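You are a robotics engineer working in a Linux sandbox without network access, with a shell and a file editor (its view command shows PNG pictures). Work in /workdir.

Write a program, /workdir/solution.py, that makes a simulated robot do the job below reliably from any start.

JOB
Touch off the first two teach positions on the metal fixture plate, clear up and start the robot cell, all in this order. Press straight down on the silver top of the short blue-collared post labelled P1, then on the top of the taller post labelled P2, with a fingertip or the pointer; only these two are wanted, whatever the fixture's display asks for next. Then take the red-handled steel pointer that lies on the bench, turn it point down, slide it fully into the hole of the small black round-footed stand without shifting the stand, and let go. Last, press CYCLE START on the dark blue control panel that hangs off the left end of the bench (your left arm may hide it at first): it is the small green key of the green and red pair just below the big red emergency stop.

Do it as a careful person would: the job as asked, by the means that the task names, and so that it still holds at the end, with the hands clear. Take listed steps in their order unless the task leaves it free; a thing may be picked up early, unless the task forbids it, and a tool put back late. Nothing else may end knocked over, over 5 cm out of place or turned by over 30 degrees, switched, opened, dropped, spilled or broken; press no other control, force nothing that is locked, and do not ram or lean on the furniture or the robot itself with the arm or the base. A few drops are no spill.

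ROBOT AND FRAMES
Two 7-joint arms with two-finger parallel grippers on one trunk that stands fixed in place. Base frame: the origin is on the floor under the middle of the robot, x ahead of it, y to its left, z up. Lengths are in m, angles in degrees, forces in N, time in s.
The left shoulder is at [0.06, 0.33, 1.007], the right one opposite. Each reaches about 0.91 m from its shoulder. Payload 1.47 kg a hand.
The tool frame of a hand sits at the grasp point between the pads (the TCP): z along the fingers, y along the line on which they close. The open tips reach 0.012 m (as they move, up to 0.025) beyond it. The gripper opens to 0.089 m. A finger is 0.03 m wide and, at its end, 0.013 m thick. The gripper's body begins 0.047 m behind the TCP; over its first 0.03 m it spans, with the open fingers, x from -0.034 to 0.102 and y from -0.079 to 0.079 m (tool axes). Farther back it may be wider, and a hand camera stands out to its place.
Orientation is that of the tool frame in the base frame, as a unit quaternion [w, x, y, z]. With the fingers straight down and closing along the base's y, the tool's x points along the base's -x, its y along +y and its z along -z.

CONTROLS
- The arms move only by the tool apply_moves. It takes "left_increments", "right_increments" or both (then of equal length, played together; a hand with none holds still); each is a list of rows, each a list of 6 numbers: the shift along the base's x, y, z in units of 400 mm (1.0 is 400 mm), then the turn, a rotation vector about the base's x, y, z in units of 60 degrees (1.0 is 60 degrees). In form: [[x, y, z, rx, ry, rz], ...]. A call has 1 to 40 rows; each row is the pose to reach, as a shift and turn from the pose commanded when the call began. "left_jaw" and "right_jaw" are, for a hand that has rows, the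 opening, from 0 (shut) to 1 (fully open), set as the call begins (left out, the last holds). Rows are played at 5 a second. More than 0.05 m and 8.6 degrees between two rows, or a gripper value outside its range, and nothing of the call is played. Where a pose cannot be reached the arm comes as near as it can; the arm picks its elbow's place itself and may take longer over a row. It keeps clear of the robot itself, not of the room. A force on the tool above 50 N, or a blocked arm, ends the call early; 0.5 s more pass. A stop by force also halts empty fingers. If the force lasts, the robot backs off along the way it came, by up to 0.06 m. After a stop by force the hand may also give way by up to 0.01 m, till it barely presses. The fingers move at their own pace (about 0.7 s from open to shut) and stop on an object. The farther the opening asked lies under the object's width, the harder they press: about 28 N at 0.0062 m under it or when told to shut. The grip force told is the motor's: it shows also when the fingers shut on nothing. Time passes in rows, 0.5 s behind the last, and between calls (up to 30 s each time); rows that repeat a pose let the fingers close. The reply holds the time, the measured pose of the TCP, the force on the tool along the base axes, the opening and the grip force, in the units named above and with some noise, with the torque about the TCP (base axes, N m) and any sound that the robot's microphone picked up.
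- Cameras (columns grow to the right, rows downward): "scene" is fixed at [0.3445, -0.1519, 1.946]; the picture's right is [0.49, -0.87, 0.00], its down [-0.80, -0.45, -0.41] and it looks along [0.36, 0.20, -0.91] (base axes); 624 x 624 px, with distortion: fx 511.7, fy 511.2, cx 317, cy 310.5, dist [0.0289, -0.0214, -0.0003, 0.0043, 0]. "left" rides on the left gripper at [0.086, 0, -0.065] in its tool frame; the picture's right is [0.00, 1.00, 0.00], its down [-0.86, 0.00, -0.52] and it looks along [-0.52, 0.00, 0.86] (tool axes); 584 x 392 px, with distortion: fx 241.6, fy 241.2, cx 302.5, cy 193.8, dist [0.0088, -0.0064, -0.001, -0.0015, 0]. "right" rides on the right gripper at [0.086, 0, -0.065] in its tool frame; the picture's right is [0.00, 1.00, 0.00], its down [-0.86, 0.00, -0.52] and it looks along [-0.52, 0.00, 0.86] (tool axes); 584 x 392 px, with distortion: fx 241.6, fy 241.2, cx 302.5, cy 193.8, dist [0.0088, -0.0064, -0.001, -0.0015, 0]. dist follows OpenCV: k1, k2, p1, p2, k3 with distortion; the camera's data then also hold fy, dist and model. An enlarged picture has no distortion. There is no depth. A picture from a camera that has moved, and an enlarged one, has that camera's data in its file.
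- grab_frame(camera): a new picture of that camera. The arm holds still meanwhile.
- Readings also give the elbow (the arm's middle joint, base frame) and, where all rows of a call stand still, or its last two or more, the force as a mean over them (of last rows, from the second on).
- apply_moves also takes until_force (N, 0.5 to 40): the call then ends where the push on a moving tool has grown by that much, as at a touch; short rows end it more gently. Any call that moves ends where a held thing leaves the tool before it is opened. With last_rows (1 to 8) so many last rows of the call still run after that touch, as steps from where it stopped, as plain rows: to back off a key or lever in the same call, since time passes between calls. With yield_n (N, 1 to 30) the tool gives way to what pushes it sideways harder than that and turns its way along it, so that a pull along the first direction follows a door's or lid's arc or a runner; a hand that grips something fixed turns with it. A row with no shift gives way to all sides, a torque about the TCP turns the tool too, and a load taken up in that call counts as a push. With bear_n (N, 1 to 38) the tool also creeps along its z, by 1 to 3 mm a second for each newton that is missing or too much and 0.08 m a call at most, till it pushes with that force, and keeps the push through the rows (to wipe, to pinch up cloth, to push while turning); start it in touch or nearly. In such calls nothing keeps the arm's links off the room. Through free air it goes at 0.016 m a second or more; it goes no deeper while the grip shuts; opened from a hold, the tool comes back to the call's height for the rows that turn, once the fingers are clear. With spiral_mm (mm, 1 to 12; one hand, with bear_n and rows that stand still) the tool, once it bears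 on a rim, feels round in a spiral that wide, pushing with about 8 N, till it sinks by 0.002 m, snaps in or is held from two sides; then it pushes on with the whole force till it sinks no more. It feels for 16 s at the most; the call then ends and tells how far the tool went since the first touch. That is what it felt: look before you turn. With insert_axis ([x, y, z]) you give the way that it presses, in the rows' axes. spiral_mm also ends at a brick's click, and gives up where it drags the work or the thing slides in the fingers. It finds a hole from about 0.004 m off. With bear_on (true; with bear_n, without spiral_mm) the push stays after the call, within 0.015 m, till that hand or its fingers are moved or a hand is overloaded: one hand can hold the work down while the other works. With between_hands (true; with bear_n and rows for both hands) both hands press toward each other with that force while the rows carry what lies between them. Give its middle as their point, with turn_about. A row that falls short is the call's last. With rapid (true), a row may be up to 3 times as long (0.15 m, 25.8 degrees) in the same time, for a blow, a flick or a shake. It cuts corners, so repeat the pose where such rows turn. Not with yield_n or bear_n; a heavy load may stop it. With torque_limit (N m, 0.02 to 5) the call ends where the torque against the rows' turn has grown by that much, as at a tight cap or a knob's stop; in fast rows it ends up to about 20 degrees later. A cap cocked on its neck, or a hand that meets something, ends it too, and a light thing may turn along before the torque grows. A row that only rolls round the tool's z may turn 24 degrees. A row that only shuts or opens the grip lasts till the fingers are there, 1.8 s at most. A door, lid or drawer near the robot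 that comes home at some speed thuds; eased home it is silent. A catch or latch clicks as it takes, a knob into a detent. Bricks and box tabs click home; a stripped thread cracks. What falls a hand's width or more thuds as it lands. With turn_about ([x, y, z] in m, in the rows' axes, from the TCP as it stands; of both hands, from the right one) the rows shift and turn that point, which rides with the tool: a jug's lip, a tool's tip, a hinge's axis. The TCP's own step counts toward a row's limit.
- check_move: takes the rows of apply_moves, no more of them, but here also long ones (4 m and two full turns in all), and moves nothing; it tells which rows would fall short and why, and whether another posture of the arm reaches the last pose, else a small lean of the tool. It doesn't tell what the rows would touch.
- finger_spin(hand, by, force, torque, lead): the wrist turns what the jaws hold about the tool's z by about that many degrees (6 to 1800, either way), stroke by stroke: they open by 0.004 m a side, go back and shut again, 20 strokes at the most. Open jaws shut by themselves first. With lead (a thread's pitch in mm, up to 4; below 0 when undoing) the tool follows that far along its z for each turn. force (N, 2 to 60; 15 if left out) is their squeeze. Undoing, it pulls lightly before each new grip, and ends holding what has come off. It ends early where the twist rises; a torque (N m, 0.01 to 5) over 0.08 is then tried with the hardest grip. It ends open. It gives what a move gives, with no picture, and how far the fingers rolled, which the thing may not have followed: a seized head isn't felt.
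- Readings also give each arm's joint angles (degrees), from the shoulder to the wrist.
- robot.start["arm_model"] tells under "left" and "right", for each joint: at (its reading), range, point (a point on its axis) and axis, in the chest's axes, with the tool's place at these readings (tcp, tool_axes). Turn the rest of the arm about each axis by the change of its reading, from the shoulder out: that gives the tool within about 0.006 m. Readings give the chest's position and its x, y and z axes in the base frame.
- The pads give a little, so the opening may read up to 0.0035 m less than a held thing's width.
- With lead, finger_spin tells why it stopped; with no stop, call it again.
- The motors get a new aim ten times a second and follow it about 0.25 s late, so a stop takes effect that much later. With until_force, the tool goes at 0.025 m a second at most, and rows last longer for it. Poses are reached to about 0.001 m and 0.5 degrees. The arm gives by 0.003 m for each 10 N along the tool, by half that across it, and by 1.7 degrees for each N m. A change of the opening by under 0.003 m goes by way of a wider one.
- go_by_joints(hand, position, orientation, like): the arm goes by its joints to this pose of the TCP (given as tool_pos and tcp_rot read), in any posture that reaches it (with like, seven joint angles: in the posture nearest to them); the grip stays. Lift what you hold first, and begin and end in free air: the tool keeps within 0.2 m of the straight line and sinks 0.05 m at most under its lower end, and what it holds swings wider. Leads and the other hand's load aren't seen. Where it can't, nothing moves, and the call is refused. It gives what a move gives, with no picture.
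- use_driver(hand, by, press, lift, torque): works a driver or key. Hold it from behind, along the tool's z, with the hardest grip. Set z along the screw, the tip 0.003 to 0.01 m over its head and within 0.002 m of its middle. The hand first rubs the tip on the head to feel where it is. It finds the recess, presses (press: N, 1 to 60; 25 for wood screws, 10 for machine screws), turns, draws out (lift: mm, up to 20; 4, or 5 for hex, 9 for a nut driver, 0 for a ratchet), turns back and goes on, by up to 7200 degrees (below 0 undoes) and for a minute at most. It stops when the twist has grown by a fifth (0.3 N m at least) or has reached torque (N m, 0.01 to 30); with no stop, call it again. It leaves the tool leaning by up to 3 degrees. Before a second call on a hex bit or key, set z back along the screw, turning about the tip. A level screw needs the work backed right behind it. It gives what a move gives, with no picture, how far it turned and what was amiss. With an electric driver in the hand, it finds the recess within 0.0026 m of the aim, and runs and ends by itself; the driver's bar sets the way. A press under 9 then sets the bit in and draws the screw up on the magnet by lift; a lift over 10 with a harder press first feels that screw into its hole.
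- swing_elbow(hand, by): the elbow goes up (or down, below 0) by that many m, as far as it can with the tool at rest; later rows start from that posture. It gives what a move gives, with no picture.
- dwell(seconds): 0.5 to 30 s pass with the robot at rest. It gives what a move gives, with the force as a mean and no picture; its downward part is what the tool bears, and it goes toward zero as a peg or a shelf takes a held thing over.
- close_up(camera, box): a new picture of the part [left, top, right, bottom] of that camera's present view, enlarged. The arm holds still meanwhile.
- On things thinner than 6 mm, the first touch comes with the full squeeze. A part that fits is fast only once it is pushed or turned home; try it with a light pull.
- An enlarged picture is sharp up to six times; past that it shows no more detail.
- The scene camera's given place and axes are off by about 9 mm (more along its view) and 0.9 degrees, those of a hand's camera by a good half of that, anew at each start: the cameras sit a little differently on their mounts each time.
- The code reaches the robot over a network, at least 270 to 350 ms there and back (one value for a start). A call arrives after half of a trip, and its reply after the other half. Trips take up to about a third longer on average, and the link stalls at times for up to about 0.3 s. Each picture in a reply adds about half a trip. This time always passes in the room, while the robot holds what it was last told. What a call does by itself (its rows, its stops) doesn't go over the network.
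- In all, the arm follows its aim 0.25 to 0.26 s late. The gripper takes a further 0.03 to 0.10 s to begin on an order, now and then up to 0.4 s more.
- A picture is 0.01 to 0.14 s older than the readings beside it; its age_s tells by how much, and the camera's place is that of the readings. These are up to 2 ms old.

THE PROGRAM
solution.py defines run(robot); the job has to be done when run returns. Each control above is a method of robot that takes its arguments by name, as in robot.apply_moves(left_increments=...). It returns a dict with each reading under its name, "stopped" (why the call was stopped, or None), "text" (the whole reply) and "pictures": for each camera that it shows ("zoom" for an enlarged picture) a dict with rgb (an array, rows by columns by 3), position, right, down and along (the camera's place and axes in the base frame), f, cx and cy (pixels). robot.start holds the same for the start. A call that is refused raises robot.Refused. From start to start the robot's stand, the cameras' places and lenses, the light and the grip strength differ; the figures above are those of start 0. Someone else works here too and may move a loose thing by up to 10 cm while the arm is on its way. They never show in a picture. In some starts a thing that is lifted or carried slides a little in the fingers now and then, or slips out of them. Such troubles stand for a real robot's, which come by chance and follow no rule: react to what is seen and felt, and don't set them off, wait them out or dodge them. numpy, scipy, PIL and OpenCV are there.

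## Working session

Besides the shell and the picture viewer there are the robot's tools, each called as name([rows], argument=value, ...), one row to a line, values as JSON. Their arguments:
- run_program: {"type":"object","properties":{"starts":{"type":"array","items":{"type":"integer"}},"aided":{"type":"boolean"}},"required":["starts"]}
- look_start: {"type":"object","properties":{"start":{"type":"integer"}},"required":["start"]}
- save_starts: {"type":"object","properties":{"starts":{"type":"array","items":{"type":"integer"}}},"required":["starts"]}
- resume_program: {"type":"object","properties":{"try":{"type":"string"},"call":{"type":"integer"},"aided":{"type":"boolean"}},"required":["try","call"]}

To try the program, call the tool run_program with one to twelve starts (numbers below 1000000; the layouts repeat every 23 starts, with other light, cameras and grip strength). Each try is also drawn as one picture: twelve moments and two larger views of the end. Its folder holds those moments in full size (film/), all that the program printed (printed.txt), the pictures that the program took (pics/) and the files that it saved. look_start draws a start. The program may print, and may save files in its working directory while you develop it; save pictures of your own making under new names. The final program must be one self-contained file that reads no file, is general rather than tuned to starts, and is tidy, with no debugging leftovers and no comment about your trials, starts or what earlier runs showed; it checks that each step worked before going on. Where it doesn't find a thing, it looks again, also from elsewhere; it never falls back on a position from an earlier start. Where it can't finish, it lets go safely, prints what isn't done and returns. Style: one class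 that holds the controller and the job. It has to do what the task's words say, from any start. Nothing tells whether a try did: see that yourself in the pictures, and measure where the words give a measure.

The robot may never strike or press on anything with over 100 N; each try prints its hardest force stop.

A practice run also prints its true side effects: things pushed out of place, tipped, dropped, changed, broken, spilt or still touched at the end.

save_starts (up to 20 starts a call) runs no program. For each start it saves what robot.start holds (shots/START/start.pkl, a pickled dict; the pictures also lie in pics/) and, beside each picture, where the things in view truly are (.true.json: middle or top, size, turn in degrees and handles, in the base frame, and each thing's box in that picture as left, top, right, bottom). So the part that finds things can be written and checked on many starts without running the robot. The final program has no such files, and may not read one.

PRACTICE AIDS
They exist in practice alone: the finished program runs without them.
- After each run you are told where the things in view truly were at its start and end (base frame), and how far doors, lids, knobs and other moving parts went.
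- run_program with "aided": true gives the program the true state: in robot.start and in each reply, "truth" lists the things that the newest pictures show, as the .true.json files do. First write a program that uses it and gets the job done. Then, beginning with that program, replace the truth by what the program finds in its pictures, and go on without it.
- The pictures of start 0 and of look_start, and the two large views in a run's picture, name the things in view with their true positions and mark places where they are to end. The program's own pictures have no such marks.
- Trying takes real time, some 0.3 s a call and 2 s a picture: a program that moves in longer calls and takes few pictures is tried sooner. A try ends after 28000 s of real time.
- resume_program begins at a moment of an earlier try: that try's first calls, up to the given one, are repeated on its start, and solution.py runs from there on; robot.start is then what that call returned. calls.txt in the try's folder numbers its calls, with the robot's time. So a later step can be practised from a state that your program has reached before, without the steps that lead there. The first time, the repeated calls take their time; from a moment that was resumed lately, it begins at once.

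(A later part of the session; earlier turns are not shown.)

```bash
cd /workdir && wc -l dev/main.py && python3 -m pyflakes dev/main.py; awk 'length>100' dev/main.py | head; sed -n 1,400p dev/main.py
```

```text
1102 dev/main.py
        ends = [guess + 0.045 * heading(a) + z * UP for a, z in product((0, 90, 180, 270), (0, 0.05))]
            propped = bool(scores[1] > scores[0] + 0.15 and 0 < heights.min() and heights.max() < 0.06)
            self.move('right', *self.tip_pose(mouth - back * heading(azimuth) + 0.015 * UP, azimuth),
            if abs(area / (np.pi * sizes[0] * sizes[1] / 4) - 1) > 0.05 or sizes[0] < 0.5 * sizes[1]:
        return np.array(self.state[hand + '_tool_pos']), Rotation.from_quat([x, y, z, w]).as_matrix()
        return self.call('apply_moves', **{hand + '_increments': np.array(rows).tolist()}, **options)
            self.call('apply_moves', **{hand + '_increments': [[0.0] * 6] * 5, hand + '_jaw': opening})
        moved.place, moved.axes = view.place + view.axes @ mount[:3], view.axes @ rotation(mount[3:])
"""Touch off P1 and P2, put the pointer into its stand, then press CYCLE START.

The right hand works on the bench and the left one at the control panel. Everything is
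located with the hand cameras. Lengths are in m, angles in degrees, forces in N.
"""

from contextlib import suppress
from itertools import product
from types import SimpleNamespace

import cv2
import numpy as np
from scipy.optimize import least_squares
from scipy.spatial.transform import Rotation

UP = np.array([0.0, 0.0, 1.0])
SHOULDERS = {'left': (0.06, 0.33, 1.007), 'right': (0.06, -0.33, 1.007)}
EASY_TWIST = {'left': -20, 'right': 20}

# The hand in its tool frame. A section: z, least x, greatest x, half width shut, half width open.
FINGERTIP = 0.0244
FINGER_HALF_WIDTH, FINGER_THICKNESS = 0.015, 0.013
FULL_OPENING = 0.089
GRASP_JAW = 0.4
HAND_SECTIONS = np.array([
    (-0.28, -0.06, 0.06, 0.06, 0.06),
    (-0.12, -0.075, 0.05, 0.055, 0.06),
    (-0.10, -0.04, 0.04, 0.064, 0.079),
    (-0.06, -0.036, 0.036, 0.06, 0.079),
    (-0.037, -0.022, 0.022, 0.03, 0.07),
    (-0.015, -0.016, 0.016, 0.014, 0.059),
    (0.024, -0.015, 0.015, 0.013, 0.058),
])
CAMERA_BRACKET = ((0.04, 0.06, 0.08, 0.104), (-0.022, 0.0, 0.022), (-0.1, -0.075, -0.047))

# Turned parts: convex pieces, each a list of (distance along the axis, radius).
POINTER_LENGTH, HANDLE_LENGTH, HANDLE_RADIUS = 0.145, 0.07, 0.0089
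POINTER = [[(0.0, 0.0078), (0.0015, HANDLE_RADIUS), (HANDLE_LENGTH, HANDLE_RADIUS)],
           [(HANDLE_LENGTH, 0.0075), (0.124, 0.0075), (0.142, 0.003), (POINTER_LENGTH, 0.001)]]
STAND_HEIGHT, STAND_FLOOR = 0.06, 0.004
STAND = [[(0.0, 0.03), (0.0112, 0.03), (0.018, 0.014)],
         [(0.01, 0.014), (0.059, 0.014), (STAND_HEIGHT, 0.013)]]
RING_RADIUS, PAD_STROKE = 0.0098, 0.005
KEY_DIAMETER, KEY_STROKE = 0.018, 0.0016

# The shape of the fixture, from the top of P1: x, y, bottom, top, half x, half y, rounding.
FIXTURE_BEARING_OF_P2 = -4.1
FIXTURE = np.array([
    (0.07, -0.157, -0.075, -0.059, 0.13, 0.219, 0.0),      # plate
    (-0.017, -0.1, -0.06, 0.047, 0.02, 0.031, 0.0),        # key switch
    (-0.058, -0.1, -0.045, 0.03, 0.026, 0.014, 0.0),       # its keys
    (0.062, -0.305, -0.06, 0.025, 0.105, 0.057, 0.0),      # display box
    (0.0, 0.0, -0.06, 0.0, 0.0, 0.0, 0.017),               # posts
    (0.14, -0.01, -0.06, 0.1, 0.0, 0.0, 0.017),
    (0.04, -0.1, -0.06, 0.04, 0.0, 0.0, 0.017),
    (0.155, -0.14, -0.06, 0.15, 0.0, 0.0, 0.017),
    (-0.01, -0.2, -0.06, -0.01, 0.0, 0.0, 0.017),
    (0.11, -0.22, -0.06, 0.07, 0.0, 0.0, 0.017),
])

# Pen strokes of the digits on the posts, in a unit box.
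DIGITS = {
    1: [[(.1, .24), (.52, .06), (.52, .93)], [(.05, .93), (.95, .93)]],
    2: [[(.14, .28), (.25, .11), (.5, .07), (.78, .13), (.85, .3), (.7, .48), (.25, .72),
         (.12, .92), (.95, .92)]],
    3: [[(.15, .24), (.3, .1), (.55, .07), (.8, .17), (.8, .35), (.45, .48), (.85, .6),
         (.85, .8), (.55, .93), (.27, .9), (.12, .75)]],
    4: [[(.72, .97), (.72, .05), (.62, .05), (.07, .7), (.97, .7)]],
    5: [[(.87, .08), (.22, .08), (.17, .5), (.5, .39), (.8, .48), (.86, .7), (.72, .89),
         (.42, .93), (.13, .78)]],
    6: [[(.84, .2), (.55, .07), (.25, .17), (.13, .5), (.22, .83), (.52, .93), (.8, .83),
         (.85, .6), (.72, .44), (.45, .42), (.15, .58)]],
}

# Where the hands look from: the place of the TCP and the arguments of hand_turn.
FIXTURE_LOOKS = [((0.43, -0.2, 1.24), (0, 45)), ((0.43, -0.36, 1.24), (0, 45)),
                 ((0.45, -0.05, 1.24), (0, 45)), ((0.52, -0.25, 1.26), (0, 45)),
                 ((0.4, -0.5, 1.26), (0, 45))]
BENCH_LOOKS = [((0.42, -0.2, 1.18), (0, 32)), ((0.42, -0.12, 1.15), (60, 25)),
               ((0.42, -0.4, 1.2), (0, 28)), ((0.55, -0.1, 1.2), (0, 35)),
               ((0.55, -0.35, 1.22), (0, 35)), ((0.4, 0.0, 1.2), (20, 20)),
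               ((0.38, -0.25, 1.15), (0, 0)), ((0.6, -0.2, 1.24), (90, 20))]
PANEL_LOOKS = [((0.55, 0.42, 1.15), (-15, 90, -15)), ((0.55, 0.28, 1.15), (-5, 90, -5)),
               ((0.52, 0.4, 1.25), (10, 90, 10)), ((0.52, 0.5, 1.2), (-30, 85, -30))]
EASY_REACH = np.array([0.47, -0.2])

# Grasps from which the pointer can go straight into the stand, as grasp_pose takes them.
DIRECT_GRASPS = list(product((40, 30, 50), (1,), (0.038, 0.05, 0.028)))


def unit(vector):
    vector = np.asarray(vector, float)
    return vector / np.linalg.norm(vector, axis=-1, keepdims=True)


def heading(angle):
    return np.array([np.cos(np.radians(angle)), np.sin(np.radians(angle)), 0.0])


def bearing(vector):
    return np.degrees(np.arctan2(vector[1], vector[0]))


def rotation(vector):
    return Rotation.from_rotvec(vector, degrees=True).as_matrix()


def frame(z, x):
    """Axes as columns: z as given, x as near to the given one as it can be."""
    z = unit(z)
    x = unit(x - z * np.dot(x, z))
    return np.column_stack([x, np.cross(z, x), z])


def hand_turn(twist, lean=0.0, toward=0.0):
    """Fingers down with the camera at the bearing twist, then leaned toward a bearing."""
    return rotation(lean * heading(toward - 90)) @ frame(-UP, heading(twist))


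def swing_twist(turn, near):
    """The lean of a hand (as a level vector) and its twist, taken within 180 of near."""
    lean, toward = np.degrees(np.arccos(np.clip(-turn[2, 2], -1, 1))), bearing(turn[:, 2])
    twist = bearing(rotation(lean * heading(toward - 90)).T @ turn[:, 0])
    return np.r_[lean * heading(toward)[:2], (twist - near + 180) % 360 - 180 + near]


def project(view, points):
    seen = (np.asarray(points) - view.place) @ view.axes
    return seen[..., :2] / np.maximum(seen[..., 2:], 1e-3) * view.f + view.centre


def rays(view, pixels):
    flat = (np.asarray(pixels, float) - view.centre) / view.f
    return unit(np.concatenate([flat, np.ones_like(flat[..., :1])], -1) @ view.axes.T)


def sample(image, pixels):
    """The image's values at a two-dimensional array of pixels."""
    pixels = np.float32(pixels)
    return cv2.remap(image, pixels[..., 0], pixels[..., 1], cv2.INTER_LINEAR,
                     borderMode=cv2.BORDER_REPLICATE)


def in_picture(view, pixels, margin=2):
    size = np.array(view.rgb.shape[1::-1])
    return ((pixels > margin) & (pixels < size - 1 - margin)).all(-1)


def blobs(mask, least, most):
    """The pixels (column, row) of each patch of the mask whose area lies in the range."""
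    _, labels, stats, _ = cv2.connectedComponentsWithStats(np.uint8(mask))
    return [np.argwhere(labels == index)[:, ::-1] for index in range(1, len(stats))
            if least <= stats[index, 4] <= most]


class Job:
    """The controller of both arms, what they see, and the job itself."""

    def __init__(self, robot):
        self.robot = robot
        self.state = dict(robot.start)
        self.mount = {'left': np.zeros(6), 'right': np.zeros(6)}
        self.lens = {}
        for hand in self.mount:
            lens = self.make_view(hand, robot.start['pictures'][hand])
            place, turn = self.pose(hand)
            lens.place, lens.axes = turn.T @ (lens.place - place), turn.T @ lens.axes
            self.lens[hand] = lens
        self.digits = {digit: self.draw_digit(strokes) for digit, strokes in DIGITS.items()}
        self.overviews = []     # pictures of the bench from above
        self.tops = None        # the tops of P1 and P2
        self.fixture = None     # the fixture's axes
        self.bench = None       # the height of the bench
        self.stand = None       # the middle of the stand's foot
        self.held = None        # the pointer's butt and axis in the right tool frame
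        self.misses = []        # grasps that failed, and where the pointer's butt lay

    # ---------------------------------------------------------------- the job

    def run(self):
        steps = [('touch off P1', self.touch_off_first),
                 ('touch off P2', lambda: self.touch_off(1)),
                 ('put the pointer into its stand', self.stow_pointer),
                 ('press CYCLE START', self.start_cycle)]
        for index, (_, step) in enumerate(steps):
            try:
                step()
            except Exception as trouble:    # whatever stops a step, the job ends safely
                self.let_go()
                print(f'Stopped: {trouble}.')
                print('Not done: ' + '; '.join(name for name, _ in steps[index:]) + '.')
                return
        print('Done: P1 and P2 touched off, pointer in its stand, CYCLE START pressed.')

    def let_go(self):
        """Put down what is held and lift the right hand clear of the bench."""
        try:
            with suppress(InterruptedError):
                self.lay_down()
            place, _ = self.pose('right')
            if self.bench is not None and place[2] < self.bench + 0.25:
                self.move('right', place + 0.12 * UP, step=0.01, until_force=10)
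        except (RuntimeError, self.robot.Refused) as trouble:
            print(f'Could not clear the hand: {trouble}.')

    # ---------------------------------------------------------------- the posts

    def touch_off_first(self):
        self.set_jaw('right', 0)
        self.set_jaw('left', 0)
        if next(self.looks('left', PANEL_LOOKS), None) is None:
            raise RuntimeError('the left arm cannot get out of the way')
        self.find_posts()
        self.touch_off(0)

    def find_posts(self):
        """Read the label on every blue-collared post until P1 and P2 are found and measured."""
        found = {}
        for view in self.looks('right', FIXTURE_LOOKS):
            collars = [blob.mean(0) for blob in blobs(self.blue_spots(view), 10, 1500)]
            for pixel in sorted(collars, key=lambda at: np.linalg.norm(at - view.centre))[:14]:
                zoom = self.close_up('right', [pixel], 33)
                found.update({self.read_label(zoom, top): top for top in self.rings(zoom)})
                if 1 in found and 2 in found:
                    if found[2][2] > found[1][2] and self.measure_posts(found[1], found[2]):
                        return
                    found = {}
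                    break
        raise RuntimeError('the posts P1 and P2 were not found')

    def measure_posts(self, *tops):
        """Sight both tops from several sides, which also calibrates the right camera."""
        self.place_fixture(np.array(tops))
        middle = np.r_[np.mean(tops, 0)[:2], tops[1][2]]
        sights = []
        for offset, turn in [((-0.11, -0.01, 0.15), (-70, 25)), ((-0.13, 0.03, 0.15), (60, 40, 20)),
                             ((-0.06, 0.045, 0.15), (130, 10, -30)), ((-0.11, 0, 0.15), (90, 25))]:
            if not self.travel('right', middle + offset, hand_turn(*turn)):
                continue
            for index, top in enumerate(tops):
                zoom = self.close_up_of('right', [top], 33)
                sights += [(zoom, index, ring) for ring in self.rings(zoom)
                           if np.linalg.norm(ring - top) < 0.03]
        tops = self.calibrate('right', sights, tops, 0.003)
        if tops is not None:
            self.place_fixture(tops)
        return tops is not None

    def place_fixture(self, tops):
        self.tops = tops
        self.fixture = frame(UP, heading(bearing(tops[1] - tops[0]) - FIXTURE_BEARING_OF_P2))
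        self.bench = tops[0][2] + FIXTURE[0, 2]

    def touch_off(self, index):
        """Press straight down on a post, with the hand as upright as the arm's reach allows."""
        top = self.tops[index]
        for _ in range(3):
            for lean in (0, 10, 16, 22, 28, 35):
                turn = hand_turn(90, lean)
                touch = top - FINGERTIP * turn[:, 2]
                if self.travel('right', touch + 0.04 * UP, turn, then=touch - 0.01 * UP):
                    break
            else:
                raise RuntimeError(f'P{index + 1} is out of reach')
            clicked = self.press('right', touch, -UP, PAD_STROKE)
            self.travel('right', np.r_[top[:2] - (0.1, 0), top[2] + 0.14], hand_turn(90, 25))
            if self.collar_lit(top) or clicked:
                return
        raise RuntimeError(f'P{index + 1} does not answer')

    def collar_lit(self, top):
        """Whether the light band in a post's collar outshines its silver top."""
        zoom = self.close_up_of('right', [top - 0.02 * UP], 40)
        arc = np.array([heading(bearing(zoom.place - top) + angle) for angle in range(-45, 46, 5)])
        band = top + 0.0165 * arc - np.linspace(0.021, 0.029, 9)[:, None, None] * UP
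        band, silver = [np.median(sample(zoom.rgb[..., 1], project(zoom, points)), axis=1).max()
                        for points in (band, top + 0.006 * arc[None])]
        return band > silver

    def press(self, hand, touch, way, stroke):
        """Push a key to the end of its stroke in one go and back off. Tells whether it clicked."""
        turn = self.pose(hand)[1]
        self.move(hand, touch - 0.015 * way, turn, step=0.01)
        reply = self.move(hand, touch + (stroke + 0.01) * way, turn, step=0.0015, hold=0,
                          after=[0.002 * way] * 4, until_force=7, last_rows=4)
        self.move(hand, touch - 0.04 * way, turn, step=0.015)
        return 'click' in reply['text']

    # ---------------------------------------------------------------- the pointer

    def stow_pointer(self):
        """Bring the pointer into its stand, starting over whenever it slips or sits badly."""
        self.find_stand()
        for _ in range(20):
            self.set_jaw('right', GRASP_JAW)
            with suppress(InterruptedError):
                if self.pick_up(self.find_pointer()):
                    self.insert()
                self.lay_down()
            at_stand = np.linalg.norm((self.pose('right')[0] - self.stand)[:2]) < 0.14
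            if at_stand and self.pointer_in_stand():
                return
        raise RuntimeError('the pointer could not be brought into its stand')

    def find_stand(self):
        for view in self.looks('right', BENCH_LOOKS):
            wood = np.float32(self.wood(view))
            for blob in blobs(self.darkness(view) > 0.5, 150, 8000):
                middle, size = blob.mean(0), np.sqrt(len(blob))
                around = middle + size * np.array([[heading(a)[:2] for a in range(0, 360, 10)]])
                if sample(wood, around).mean() < 0.5:
                    continue
                guess = self.on_level(view, middle, self.bench + 0.02)
                breadth = size * np.linalg.norm(guess - view.place) / view.f
                if 0.045 < breadth < 0.095 and self.measure_stand(guess - 0.02 * UP):
                    return
        raise RuntimeError('the stand was not found')

    def measure_stand(self, guess, least=0.7):
        """Fit the stand's outline in a close-up, starting from a guess of where it is."""
        ends = [guess + 0.045 * heading(a) + z * UP for a, z in product((0, 90, 180, 270), (0, 0.05))]
        zoom = self.close_up_of('right', ends, 5)
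        body = self.fit([zoom], STAND, (guess, np.eye(3)), (0.02, 0.02, 0, 0, 0),
                        (40, 20, 20, 10), self.darkness)
        body = self.fit([zoom], STAND, body, (0.02, 0.02, 0.01, 0, 0),
                        (10, 10, 6, 6, 3, 2), self.darkness)
        good = (self.support(zoom, STAND, body, self.darkness) > least
                and abs(body[0][2] - self.bench) < 0.015)
        if good:
            self.stand = body[0]
        return good

    def find_pointer(self):
        for view in self.looks('right', BENCH_LOOKS, here_first=True):
            pointer = self.spot_pointer(view)
            if pointer is not None:
                return pointer
        raise RuntimeError('the pointer was not found')

    def spot_pointer(self, view):
        """The butt and the axis of the pointer where it lies in this view, or None."""
        level = self.bench + HANDLE_RADIUS
        for blob in blobs(self.redness(view) > 0.5, 60, 30000):
            if rays(view, blob)[:, 2].max() > -0.3:
                continue
            points = self.on_level(view, blob, level)
            middle = points.mean(0)
            _, sizes, ways = np.linalg.svd(points - middle, full_matrices=False)
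            length, width = sizes[:2] * np.sqrt(12 / len(points))
            if not (0.045 < length < 0.11 and width < 0.035):
                continue
            axis = max((ways[0], -ways[0]), key=lambda way: self.steel_beyond(view, middle, way))
            guess = (middle - axis * HANDLE_LENGTH / 2, frame(axis, UP))
            zoom = self.close_up_of('right', [middle - 0.06 * axis, middle + 0.13 * axis], 15)
            reach = int(np.clip(0.008 * zoom.f / np.linalg.norm(middle - zoom.place), 6, 30))
            flat, free = [self.fit([zoom], POINTER, guess, spread, (reach, reach, 8, 6, 3, 2),
                                   self.redness)
                          for spread in ((0, 0.02, 0.02, 20, 0), (0.02, 0.02, 0.02, 20, 10))]
            scores = [self.support(zoom, POINTER[:1], body, self.redness) for body in (flat, free)]
            heights = free[0][2] + np.array([0, POINTER_LENGTH]) * free[1][2, 2] - self.bench
            propped = bool(scores[1] > scores[0] + 0.15 and 0 < heights.min() and heights.max() < 0.06)
            butt, axes = free if propped else flat
            axis = axes[:, 2]
            if scores[propped] > 0.6 and self.steel_beyond(
                    zoom, butt + axis * HANDLE_LENGTH / 2, axis) > 20:
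                return butt, axis
        return None

    @staticmethod
    def steel_beyond(view, middle, axis):
        """How far a shaft that goes on from the handle's middle stands out from the ground."""
        along = np.linspace(0.05, 0.09, 12)[:, None, None] * axis
        across = np.r_[-0.014, np.linspace(-0.006, 0.006, 13), 0.014][:, None]
        colours = sample(view.rgb, project(view, middle + along + across * np.cross(UP, axis)))
        left, right = [np.linalg.norm(colours[:, 1:-1] - colours[:, [side]], axis=2)
                       for side in (0, -1)]
        return np.median(np.minimum(left, right).max(1))

    @staticmethod
    def grasp_pose(pointer, grasp):
        """The hand's pose for a grasp: lean toward the point, camera side, place on the pointer."""
        butt, axis = pointer
        lean, side, along = grasp
        normal = frame(axis, UP)[:, 0]
        sine, cosine = np.sin(np.radians(lean)), np.cos(np.radians(lean))
        turn = frame(sine * axis - cosine * normal, side * axis)
        lowest = FINGERTIP * cosine + FINGER_HALF_WIDTH * abs(sine)
        return butt + along * axis + (lowest - HANDLE_RADIUS) * normal, turn

    def headroom(self, place, turn, floor):
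        """The least gap around the right hand as it comes down to a pose that suits its wrist."""
        if abs(swing_twist(turn, EASY_TWIST['right'])[2] - EASY_TWIST['right']) > 150:
            return 0.0
        poses = [(place + rise * UP, turn) for rise in (0, 0.015, 0.03, 0.05, 0.08)]
        return self.clearance('right', poses, floor)

    def approach(self, pointer):
        """Go above the best grasp that has room, if any. Those that suit the stand come first."""
        others = list(product((0, 15, -15, 30, -30, 45, -45), (1, -1),
                              (0.055, 0.04, 0.085, 0.025, 0.1, 0.115)))
python3.13: No module named pyflakes
```

```bash
cd /workdir && sed -n 400,780p dev/main.py
```

```text
                              (0.055, 0.04, 0.085, 0.025, 0.1, 0.115)))
        floor = pointer[0][2] + 0.5 * POINTER_LENGTH * pointer[1][2] - 0.004
        failed = [grasp for grasp, butt in self.misses if np.linalg.norm(butt - pointer[0]) < 0.008]
        room = {grasp: self.headroom(*self.grasp_pose(pointer, grasp), floor)
                for grasp in DIRECT_GRASPS + others if grasp not in failed}
        order = sorted(room, key=lambda g: (g not in DIRECT_GRASPS or room[g] < 0.007,
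                                            -round(min(room[g], 0.01), 3)))
        for grasp in [grasp for grasp in order if room[grasp] > 0.003 * (1 + len(failed))][:30]:
            place, turn = self.grasp_pose(pointer, grasp)
            if self.travel('right', place + 0.05 * UP, turn, then=place):
                return grasp
        return None

    def roll_clear(self, pointer):
        """Roll the pointer a little away from the fixture, under the edge of a fingertip."""
        butt, axis = pointer
        way = unit(np.cross(UP, axis))
        way *= np.sign(way @ (butt - self.tops[0] - self.fixture @ FIXTURE[0, :3]))
        self.set_jaw('right', 0)
        options = []
        for along, lean, yaw in product((0.035, 0.012, 0.058, 0.105), (20, -20, 40, -40),
                                        (0, 180, 25, -25, 155, 205)):
            turn = hand_turn(bearing(way) + yaw) @ rotation((lean, 0, 0))
            edge = turn @ (0, -np.sign(turn[2, 1]) * FINGER_THICKNESS, FINGERTIP)
            top = butt + along * axis + HANDLE_RADIUS * UP
            floor = top[2] if along < HANDLE_LENGTH else top[2] - 0.004
            options.append((self.headroom(top - edge, turn, floor), top - edge, turn))
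        for room, place, turn in sorted(options, key=lambda option: -min(option[0], 0.015))[:30]:
            if room > 0.001 and self.travel('right', place + 0.05 * UP, turn, then=place):
                break
        else:
            raise RuntimeError('the hand has no room to take the pointer')
        self.move('right', place + 0.03 * UP, turn, step=0.01)
        self.move('right', place - 0.007 * UP, turn, step=0.0015, until_force=3)
        if abs(self.pose('right')[0][2] - place[2]) < 0.005:
            self.move('right', self.pose('right')[0] + 0.022 * way, turn, step=0.0015, hold=4,
                      bear_n=4, insert_axis=[0, 0, -1])
        self.move('right', self.pose('right')[0] + 0.06 * UP, turn, step=0.004)

    def pick_up(self, pointer):
        """Take the pointer and lift it. Tells whether it is held in a way that suits the stand."""
        for _ in range(4):
            grasp = self.approach(pointer)
            if grasp is None:
                self.roll_clear(pointer)
                return False
            planned, pointer = pointer, self.spot_pointer(self.picture('right'))
            if pointer is None:
                self.misses.append((grasp, planned[0]))
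                return False
            if np.linalg.norm(pointer[0] - planned[0]) < 0.004 and pointer[1] @ planned[1] > 0.998:
                break
        else:
            return False
        place, turn = self.grasp_pose(pointer, grasp)
        self.move('right', place + 0.035 * UP, turn, step=0.01)
        for rise, step in ((0.008, 0.004), (-0.005, 0.0015)):
            if self.move('right', place + rise * UP, turn, step=step, until_force=3)['stopped']:
                break
        level = self.pose('right')[0][2]
        if level < place[2] + 0.005:
            place[2] = max(level, place[2] - 0.003)
            self.move('right', place + 0.002 * UP, turn, step=0.004)
            self.set_jaw('right', 0)
            if 0.012 < self.state['right_gripper_width'] < 0.021:
                self.hold(*pointer)
        if self.held is None:
            self.misses.append((grasp, pointer[0]))
            self.set_jaw('right', GRASP_JAW)
        self.move('right', place + 0.05 * UP, turn, step=0.012)
        return self.held is not None and grasp in DIRECT_GRASPS

    def hold(self, butt, axis):
        place, turn = self.pose('right')
        self.held = turn.T @ (butt - place), turn.T @ axis

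    def held_pointer(self):
        place, turn = self.pose('right')
        return place + turn @ self.held[0], turn @ self.held[1]

    def tip_pose(self, tip, azimuth):
        """The hand's pose that holds the pointer point down at tip, the fingers at a bearing."""
        butt, axis = self.held
        turn = frame(-UP, heading(azimuth)) @ frame(axis, np.array([0.0, 0.0, 1.0])).T
        return tip - turn @ (butt + POINTER_LENGTH * axis), turn

    def free_spot(self):
        """A place in easy reach with bare bench all around it."""
        cells = np.stack(np.meshgrid(np.arange(0.2, 0.8, 0.01), np.arange(-0.55, 0.15, 0.01),
                                     [self.bench]), -1)[:, :, 0]
        bare = np.zeros(cells.shape[:2], np.uint8)
        for view in self.overviews:
            pixels = project(view, cells)
            bare |= in_picture(view, pixels) & (sample(np.float32(self.wood(view)), pixels) > 0.5)
        bare = cv2.morphologyEx(bare, cv2.MORPH_CLOSE, np.ones((5, 5), np.uint8))
        room = 0.01 * cv2.distanceTransform(np.pad(bare, 1), cv2.DIST_L2, 5)[1:-1, 1:-1]
        room = np.minimum(room, np.linalg.norm(cells - self.stand, axis=2) - 0.04)
        merit = np.minimum(room, 0.13) - 0.2 * np.linalg.norm(cells[..., :2] - EASY_REACH, axis=2)
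        return cells[np.unravel_index(merit.argmax(), merit.shape)]

    def lay_down(self):
        """Lay the pointer, if it is in the hand, on a free spot, so that it can be taken anew."""
        if self.held is None:
            return
        spot = self.free_spot()
        butt, axis = self.held
        for azimuth in (80, 60, 100, 40, 20):
            turn = frame(heading(azimuth), -UP) @ frame(axis, np.array([0.0, 0.0, 1.0])).T
            place = spot + HANDLE_RADIUS * UP - turn @ (butt + 0.5 * POINTER_LENGTH * axis)
            if self.travel('right', place + 0.04 * UP, turn, then=place):
                break
        for _ in range(6):
            lower = self.pose('right')[0] - 0.05 * UP
            if self.move('right', lower, step=0.002, until_force=3)['stopped']:
                break
        self.move('right', self.pose('right')[0] + 0.001 * UP)
        self.set_jaw('right', GRASP_JAW)
        self.move('right', self.pose('right')[0] + 0.08 * UP, step=0.015)

    def measure_held(self):
        """Fit the pointer in the hand, its point seen against the black stand."""
        butt, axis = self.held_pointer()
        body = (butt, frame(axis, self.pose('right')[1][:, 1]))
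        spread = (0.003, 0.015, 0.015, 15, 2)
        view = self.picture('right')
        body = self.fit([view], POINTER, body, spread, (40, 20, 10, 6, 6), self.redness)
        marks = body[0] + np.linspace(0, POINTER_LENGTH, 4)[:, None] * body[1][:, 2]
        zooms = [self.close_up_of('right', marks[k:k + 2], 22) for k in range(3)]
        grip = body[0] + 0.04 * body[1][:, 2]
        fits = []
        for tilt in (0, -3, 3, -7, 7):
            axes = body[1] @ rotation((tilt, 0, 0))
            fits.append(self.fit(zooms, POINTER, (grip - 0.04 * axes[:, 2], axes), spread,
                                 (15, 5, 5, 5, 3, 2, 2), self.redness))
        butt, axes = max(fits, key=lambda fit: self.edge_support(zooms, POINTER, fit))
        if self.edge_support(zooms, POINTER, (butt, axes)) < 0.5:
            return False
        self.hold(butt, axes[:, 2])
        return True

    def seen_handle(self, butt, axis):
        """A quick look at the handle. Gives the fit and how well it is borne out."""
        view = self.picture('right')
        body = self.fit([view], POINTER, (butt, frame(axis, self.pose('right')[1][:, 1])),
                        (0.01, 0, 0.015, 0, 5), (30, 15, 8, 6, 6), self.redness)
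        return body, self.support(view, POINTER[:1], body, self.redness)

    def insert(self):
        """Turn the held pointer point down, slide it into the stand and let go.

        Returns with the pointer still held where it has to be taken anew.
        """
        self.travel('right', *self.tip_pose(self.free_spot() + 0.04 * UP, -30))
        for _ in range(4):
            mouth = self.stand + STAND_HEIGHT * UP
            for azimuth in (-30, -45, -15):
                before = mouth - 0.06 * heading(azimuth)
                if self.travel('right', *self.tip_pose(before + 0.005 * UP, azimuth)):
                    break
            else:
                return
            if not self.measure_stand(self.stand, least=0.5):
                self.lay_down()
                self.find_stand()
                return
            if not self.measure_held() or not self.fits_stand(azimuth):
                return
            if self.hover(azimuth) and self.slide_in(azimuth):
                return

    def fits_stand(self, azimuth):
        """Whether the hand stays clear of everything with the pointer at the stand's floor."""
        held, pose = self.held, self.tip_pose(self.stand + STAND_FLOOR * UP, azimuth)
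        self.held = None
        room = self.clearance('right', [pose])
        self.held = held
        return room > 0.004

    def hover(self, azimuth):
        """Bring the point over the hole. Tells whether pointer and stand are as measured."""
        mouth = self.stand + STAND_HEIGHT * UP
        for back in (0.06, 0.0):
            self.move('right', *self.tip_pose(mouth - back * heading(azimuth) + 0.015 * UP, azimuth),
                      step=0.015, swing=4)
        tip = self.held[0] + POINTER_LENGTH * self.held[1]
        return (self.measure_stand(self.stand)
                and np.linalg.norm(self.stand + STAND_HEIGHT * UP - mouth) < 0.01
                and self.measure_held()
                and np.linalg.norm(self.held[0] + POINTER_LENGTH * self.held[1] - tip) < 0.002)

    def slide_in(self, azimuth):
        """Lower the pointer to the stand's floor and let go. Tells whether it went in."""
        for height, options in ((STAND_HEIGHT + 0.01, dict(step=0.003)),
                                (STAND_HEIGHT + 0.002, dict(step=0.003)),
                                (0.012, dict(step=0.002, until_force=3)),
                                (STAND_FLOOR - 0.008, dict(step=0.0015, until_force=4))):
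            pose = self.tip_pose(self.stand + height * UP, azimuth)
            if self.move('right', *pose, **options)['stopped']:
                break
        (butt, _), _ = self.seen_handle(*self.held_pointer())
        if butt[2] - POINTER_LENGTH > self.stand[2] + STAND_FLOOR + 0.01:
            self.move('right', *self.tip_pose(self.stand + (STAND_HEIGHT + 0.03) * UP, azimuth),
                      step=0.004)
            return False
        self.set_jaw('right', 0.6)
        place = self.pose('right')[0]
        self.move('right', place - 0.06 * heading(azimuth) + 0.02 * UP, step=0.015)
        self.move('right', place - 0.1 * heading(azimuth) + 0.04 * UP)
        return True

    def pointer_in_stand(self):
        """Whether the handle is seen upright over the stand, as low as it can go."""
        self.set_jaw('right', GRASP_JAW)
        butt = self.stand + (STAND_FLOOR + POINTER_LENGTH) * UP
        for azimuth in (-30, -55, -5):
            if self.travel('right', butt - 0.1 * heading(azimuth) + 0.01 * UP,
                           hand_turn(azimuth + 180, 50, azimuth)):
                (seen, axes), support = self.seen_handle(butt, -UP)
                if (support > 0.5 and axes[2, 2] < -0.97 and abs(seen[2] - butt[2]) < 0.008
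                        and np.linalg.norm(seen - butt) < 0.03):
                    return True
        return False

    # ---------------------------------------------------------------- the control panel

    def start_cycle(self):
        """Press the key with an edge of the shut fingers, turned a little from the red key."""
        next(self.looks('right', BENCH_LOOKS), None)
        for _ in range(3):
            key, way = self.find_start_key()
            turn = frame(heading(bearing(way) + 10), UP)
            touch = key - turn @ (0, 0.006, FINGERTIP)
            if not self.travel('left', touch - 0.04 * way, turn, then=touch + 0.008 * way):
                continue
            clicked = self.press('left', touch, way, KEY_STROKE)
            self.move('left', touch - 0.2 * way)
            if clicked:
                return
        raise RuntimeError('CYCLE START could not be pressed')

    def find_start_key(self):
        """The face of the green key below the emergency stop, and the way to press it."""
        for view in self.looks('left', PANEL_LOOKS):
            red, green, blue = self.channels(view)
            yellow = cv2.dilate(np.uint8((np.minimum(red, green) > 1.5 * blue + 15)
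                                         & (green > 0.75 * red)), np.ones((7, 7), np.uint8))
            for blob in blobs(self.redness(view) > 0.5, 80, 8000):
                if yellow[blob[:, 1], blob[:, 0]].mean() < 0.04:
                    continue
                middle, size = blob.mean(0), np.sqrt(len(blob))
                zoom = self.close_up('left', [middle + (0, 1.3 * size)], 2.2 * size)
                for pair in self.key_pairs(zoom):
                    distance = np.linalg.norm(pair.mean(0) - view.place)
                    stop = view.place + rays(view, middle) * distance - pair.mean(0)
                    if 0.04 < stop[2] < 0.12 and np.linalg.norm(stop[:2]) < 0.06:
                        return self.measure_keys(pair)
        raise RuntimeError('CYCLE START was not found')

    def measure_keys(self, pair):
        """Sight both keys from several sides, which also calibrates the left camera."""
        sights = []
        way = unit(np.r_[(pair[0] - self.pose('left')[0])[:2], 0])
        for back, aside, yaw, roll in ((0.17, 0.06, -12, 40), (0.17, -0.05, 14, -40),
                                       (0.13, 0.0, 0, 20), (0.1, 0.0, 0, 0)):
            place = pair[0] - back * way + aside * np.cross(UP, way) - 0.025 * UP
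            turn = frame(heading(bearing(way) + yaw), UP) @ rotation((0, 0, roll))
            if not self.travel('left', place, turn):
                continue
            zoom = self.close_up_of('left', pair, 30)
            for seen in self.key_pairs(zoom):
                if np.linalg.norm(seen - pair, axis=1).max() < 0.04:
                    sights += [(zoom, index, point) for index, point in enumerate(seen)]
                    pair = seen
                    break
        pair = self.calibrate('left', sights, pair, 0.03)
        if pair is None:
            raise RuntimeError('CYCLE START could not be measured')
        square = unit(np.cross(UP, pair[1] - pair[0]))
        square *= np.sign(square @ way)
        return pair[0] - 0.001 * square, square

    def key_pairs(self, view):
        """The places of every green key with a red one beside it, ranged by their size."""
        light = self.channels(view)[:2].max(0)
        mask = np.uint8(light > 0.4 * np.percentile(light, 99.5))
        greens, reds = [], []
        for contour in cv2.findContours(mask, cv2.RETR_LIST, cv2.CHAIN_APPROX_NONE)[0]:
            area = cv2.contourArea(contour)
            if area < 300:
                continue
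            middle, sizes, _ = cv2.fitEllipse(contour)
            if abs(area / (np.pi * sizes[0] * sizes[1] / 4) - 1) > 0.05 or sizes[0] < 0.5 * sizes[1]:
                continue
            inside = cv2.drawContours(np.zeros_like(mask), [contour], 0, 1, -1)
            if mask[inside > 0].mean() < 0.5:
                continue
            red, green, blue = np.median(view.rgb[(inside & mask) > 0], axis=0)
            edge = rays(view, contour[:, 0])
            ray = rays(view, middle)
            half_angle = np.percentile(np.arccos(np.clip(edge @ ray, -1, 1)), 85)
            point = view.place + ray * KEY_DIAMETER / 2 / half_angle
            if green > max(red + 12, blue + 4):
                greens.append(point)
            elif red > 1.25 * max(green, blue):
                reds.append(point)
        pairs = [np.array(pair) for pair in product(greens, reds)]
        return [pair for pair in pairs if np.linalg.norm(pair[0] - pair[1]) < 0.05]

    # ---------------------------------------------------------------- moving

    def call(self, control, **arguments):
        """Use a control. Raises InterruptedError if the held pointer has slipped out."""
        reply = getattr(self.robot, control)(**arguments)
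        self.state.update(reply)
        empty = self.state['right_gripper_width'] < 0.008 or 'left the tool' in reply['text']
        if empty and self.held is not None:
            self.held = None
            print('The pointer slipped out of the fingers.')
            raise InterruptedError
        return reply

    def pose(self, hand):
        w, x, y, z = self.state[hand + '_tcp_rot']
        return np.array(self.state[hand + '_tool_pos']), Rotation.from_quat([x, y, z, w]).as_matrix()

    def increment(self, hand, place, turn):
        here, facing = self.pose(hand)
        spin = Rotation.from_matrix(turn @ facing.T).as_rotvec(degrees=True)
        return np.r_[(place - here) / 0.4, spin / 60]

    def move(self, hand, place, turn=None, step=0.04, swing=8, hold=2, after=(), **options):
        """Go straight to a pose, by at most step and swing in a row.

        hold rows rest at the pose; after lists shifts from it for the rows that follow.
        """
        whole = self.increment(hand, place, self.pose(hand)[1] if turn is None else turn)
        needed = max(0.4 * np.linalg.norm(whole[:3]) / step, 60 * np.linalg.norm(whole[3:]) / swing)
        count = int(np.clip(np.ceil(needed), 1, 40 - hold - len(after)))
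        rows = [whole * min(1, (row + 1) / count) for row in range(count + hold)]
        rows += [whole + np.r_[shift / 0.4, 0, 0, 0] for shift in after]
        return self.call('apply_moves', **{hand + '_increments': np.array(rows).tolist()}, **options)

    def set_jaw(self, hand, opening):
        if hand == 'right':
            self.held = None
        if abs(self.state[hand + '_gripper_width'] - opening * FULL_OPENING) > 0.003:
            self.call('apply_moves', **{hand + '_increments': [[0.0] * 6] * 5, hand + '_jaw': opening})

    def wrist_twist(self, hand):
        """Roughly how far the hand is twisted, counted through the wrist's last joint."""
        roll = self.state[hand + '_joint angles'][6]
        return bearing(self.pose(hand)[0] - SHOULDERS[hand]) + (roll if hand == 'left' else -roll)

    @staticmethod
    def sweep(places, turns, count):
        """Poses evenly spread between two places and two turns, each given by swing_twist."""
        return [(place, hand_turn(turn[2], np.linalg.norm(turn[:2]), bearing(turn)))
                for place, turn in zip(np.linspace(*places, count + 1),
                                       np.linspace(*turns, count + 1))]

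    def travel(self, hand, place, turn, then=None):
        """Go to a pose, over whatever is in the way. Tells whether the hand got there.

        The wrist never rolls through its stop. Nothing moves unless the whole way is in
        reach, and the place then after it.
        """
        (here, facing), place = self.pose(hand), np.array(place, float)
        turns = swing_twist(facing, self.wrist_twist(hand)), swing_twist(turn, EASY_TWIST[hand])
        for rise in (None, 0.0, 0.03, 0.06, 0.1, 0.15, 0.2):
            ends = [here, place]
            if rise is not None:
                ends = [np.r_[end[:2], max(here[2], place[2]) + rise] for end in ends]
            if self.clearance(hand, self.sweep(ends, turns, 24)) < 0.012:
                continue
            route = self.sweep(ends, turns, int(np.linalg.norm(turns[1] - turns[0]) // 70) + 1)
            route = route[1:] if rise is None else route + [(place, turn)]
            if self.in_reach(hand, route + ([] if then is None else [(then, turn)])):
                return self.follow(hand, route)
            if rise:
                break
        return False
```

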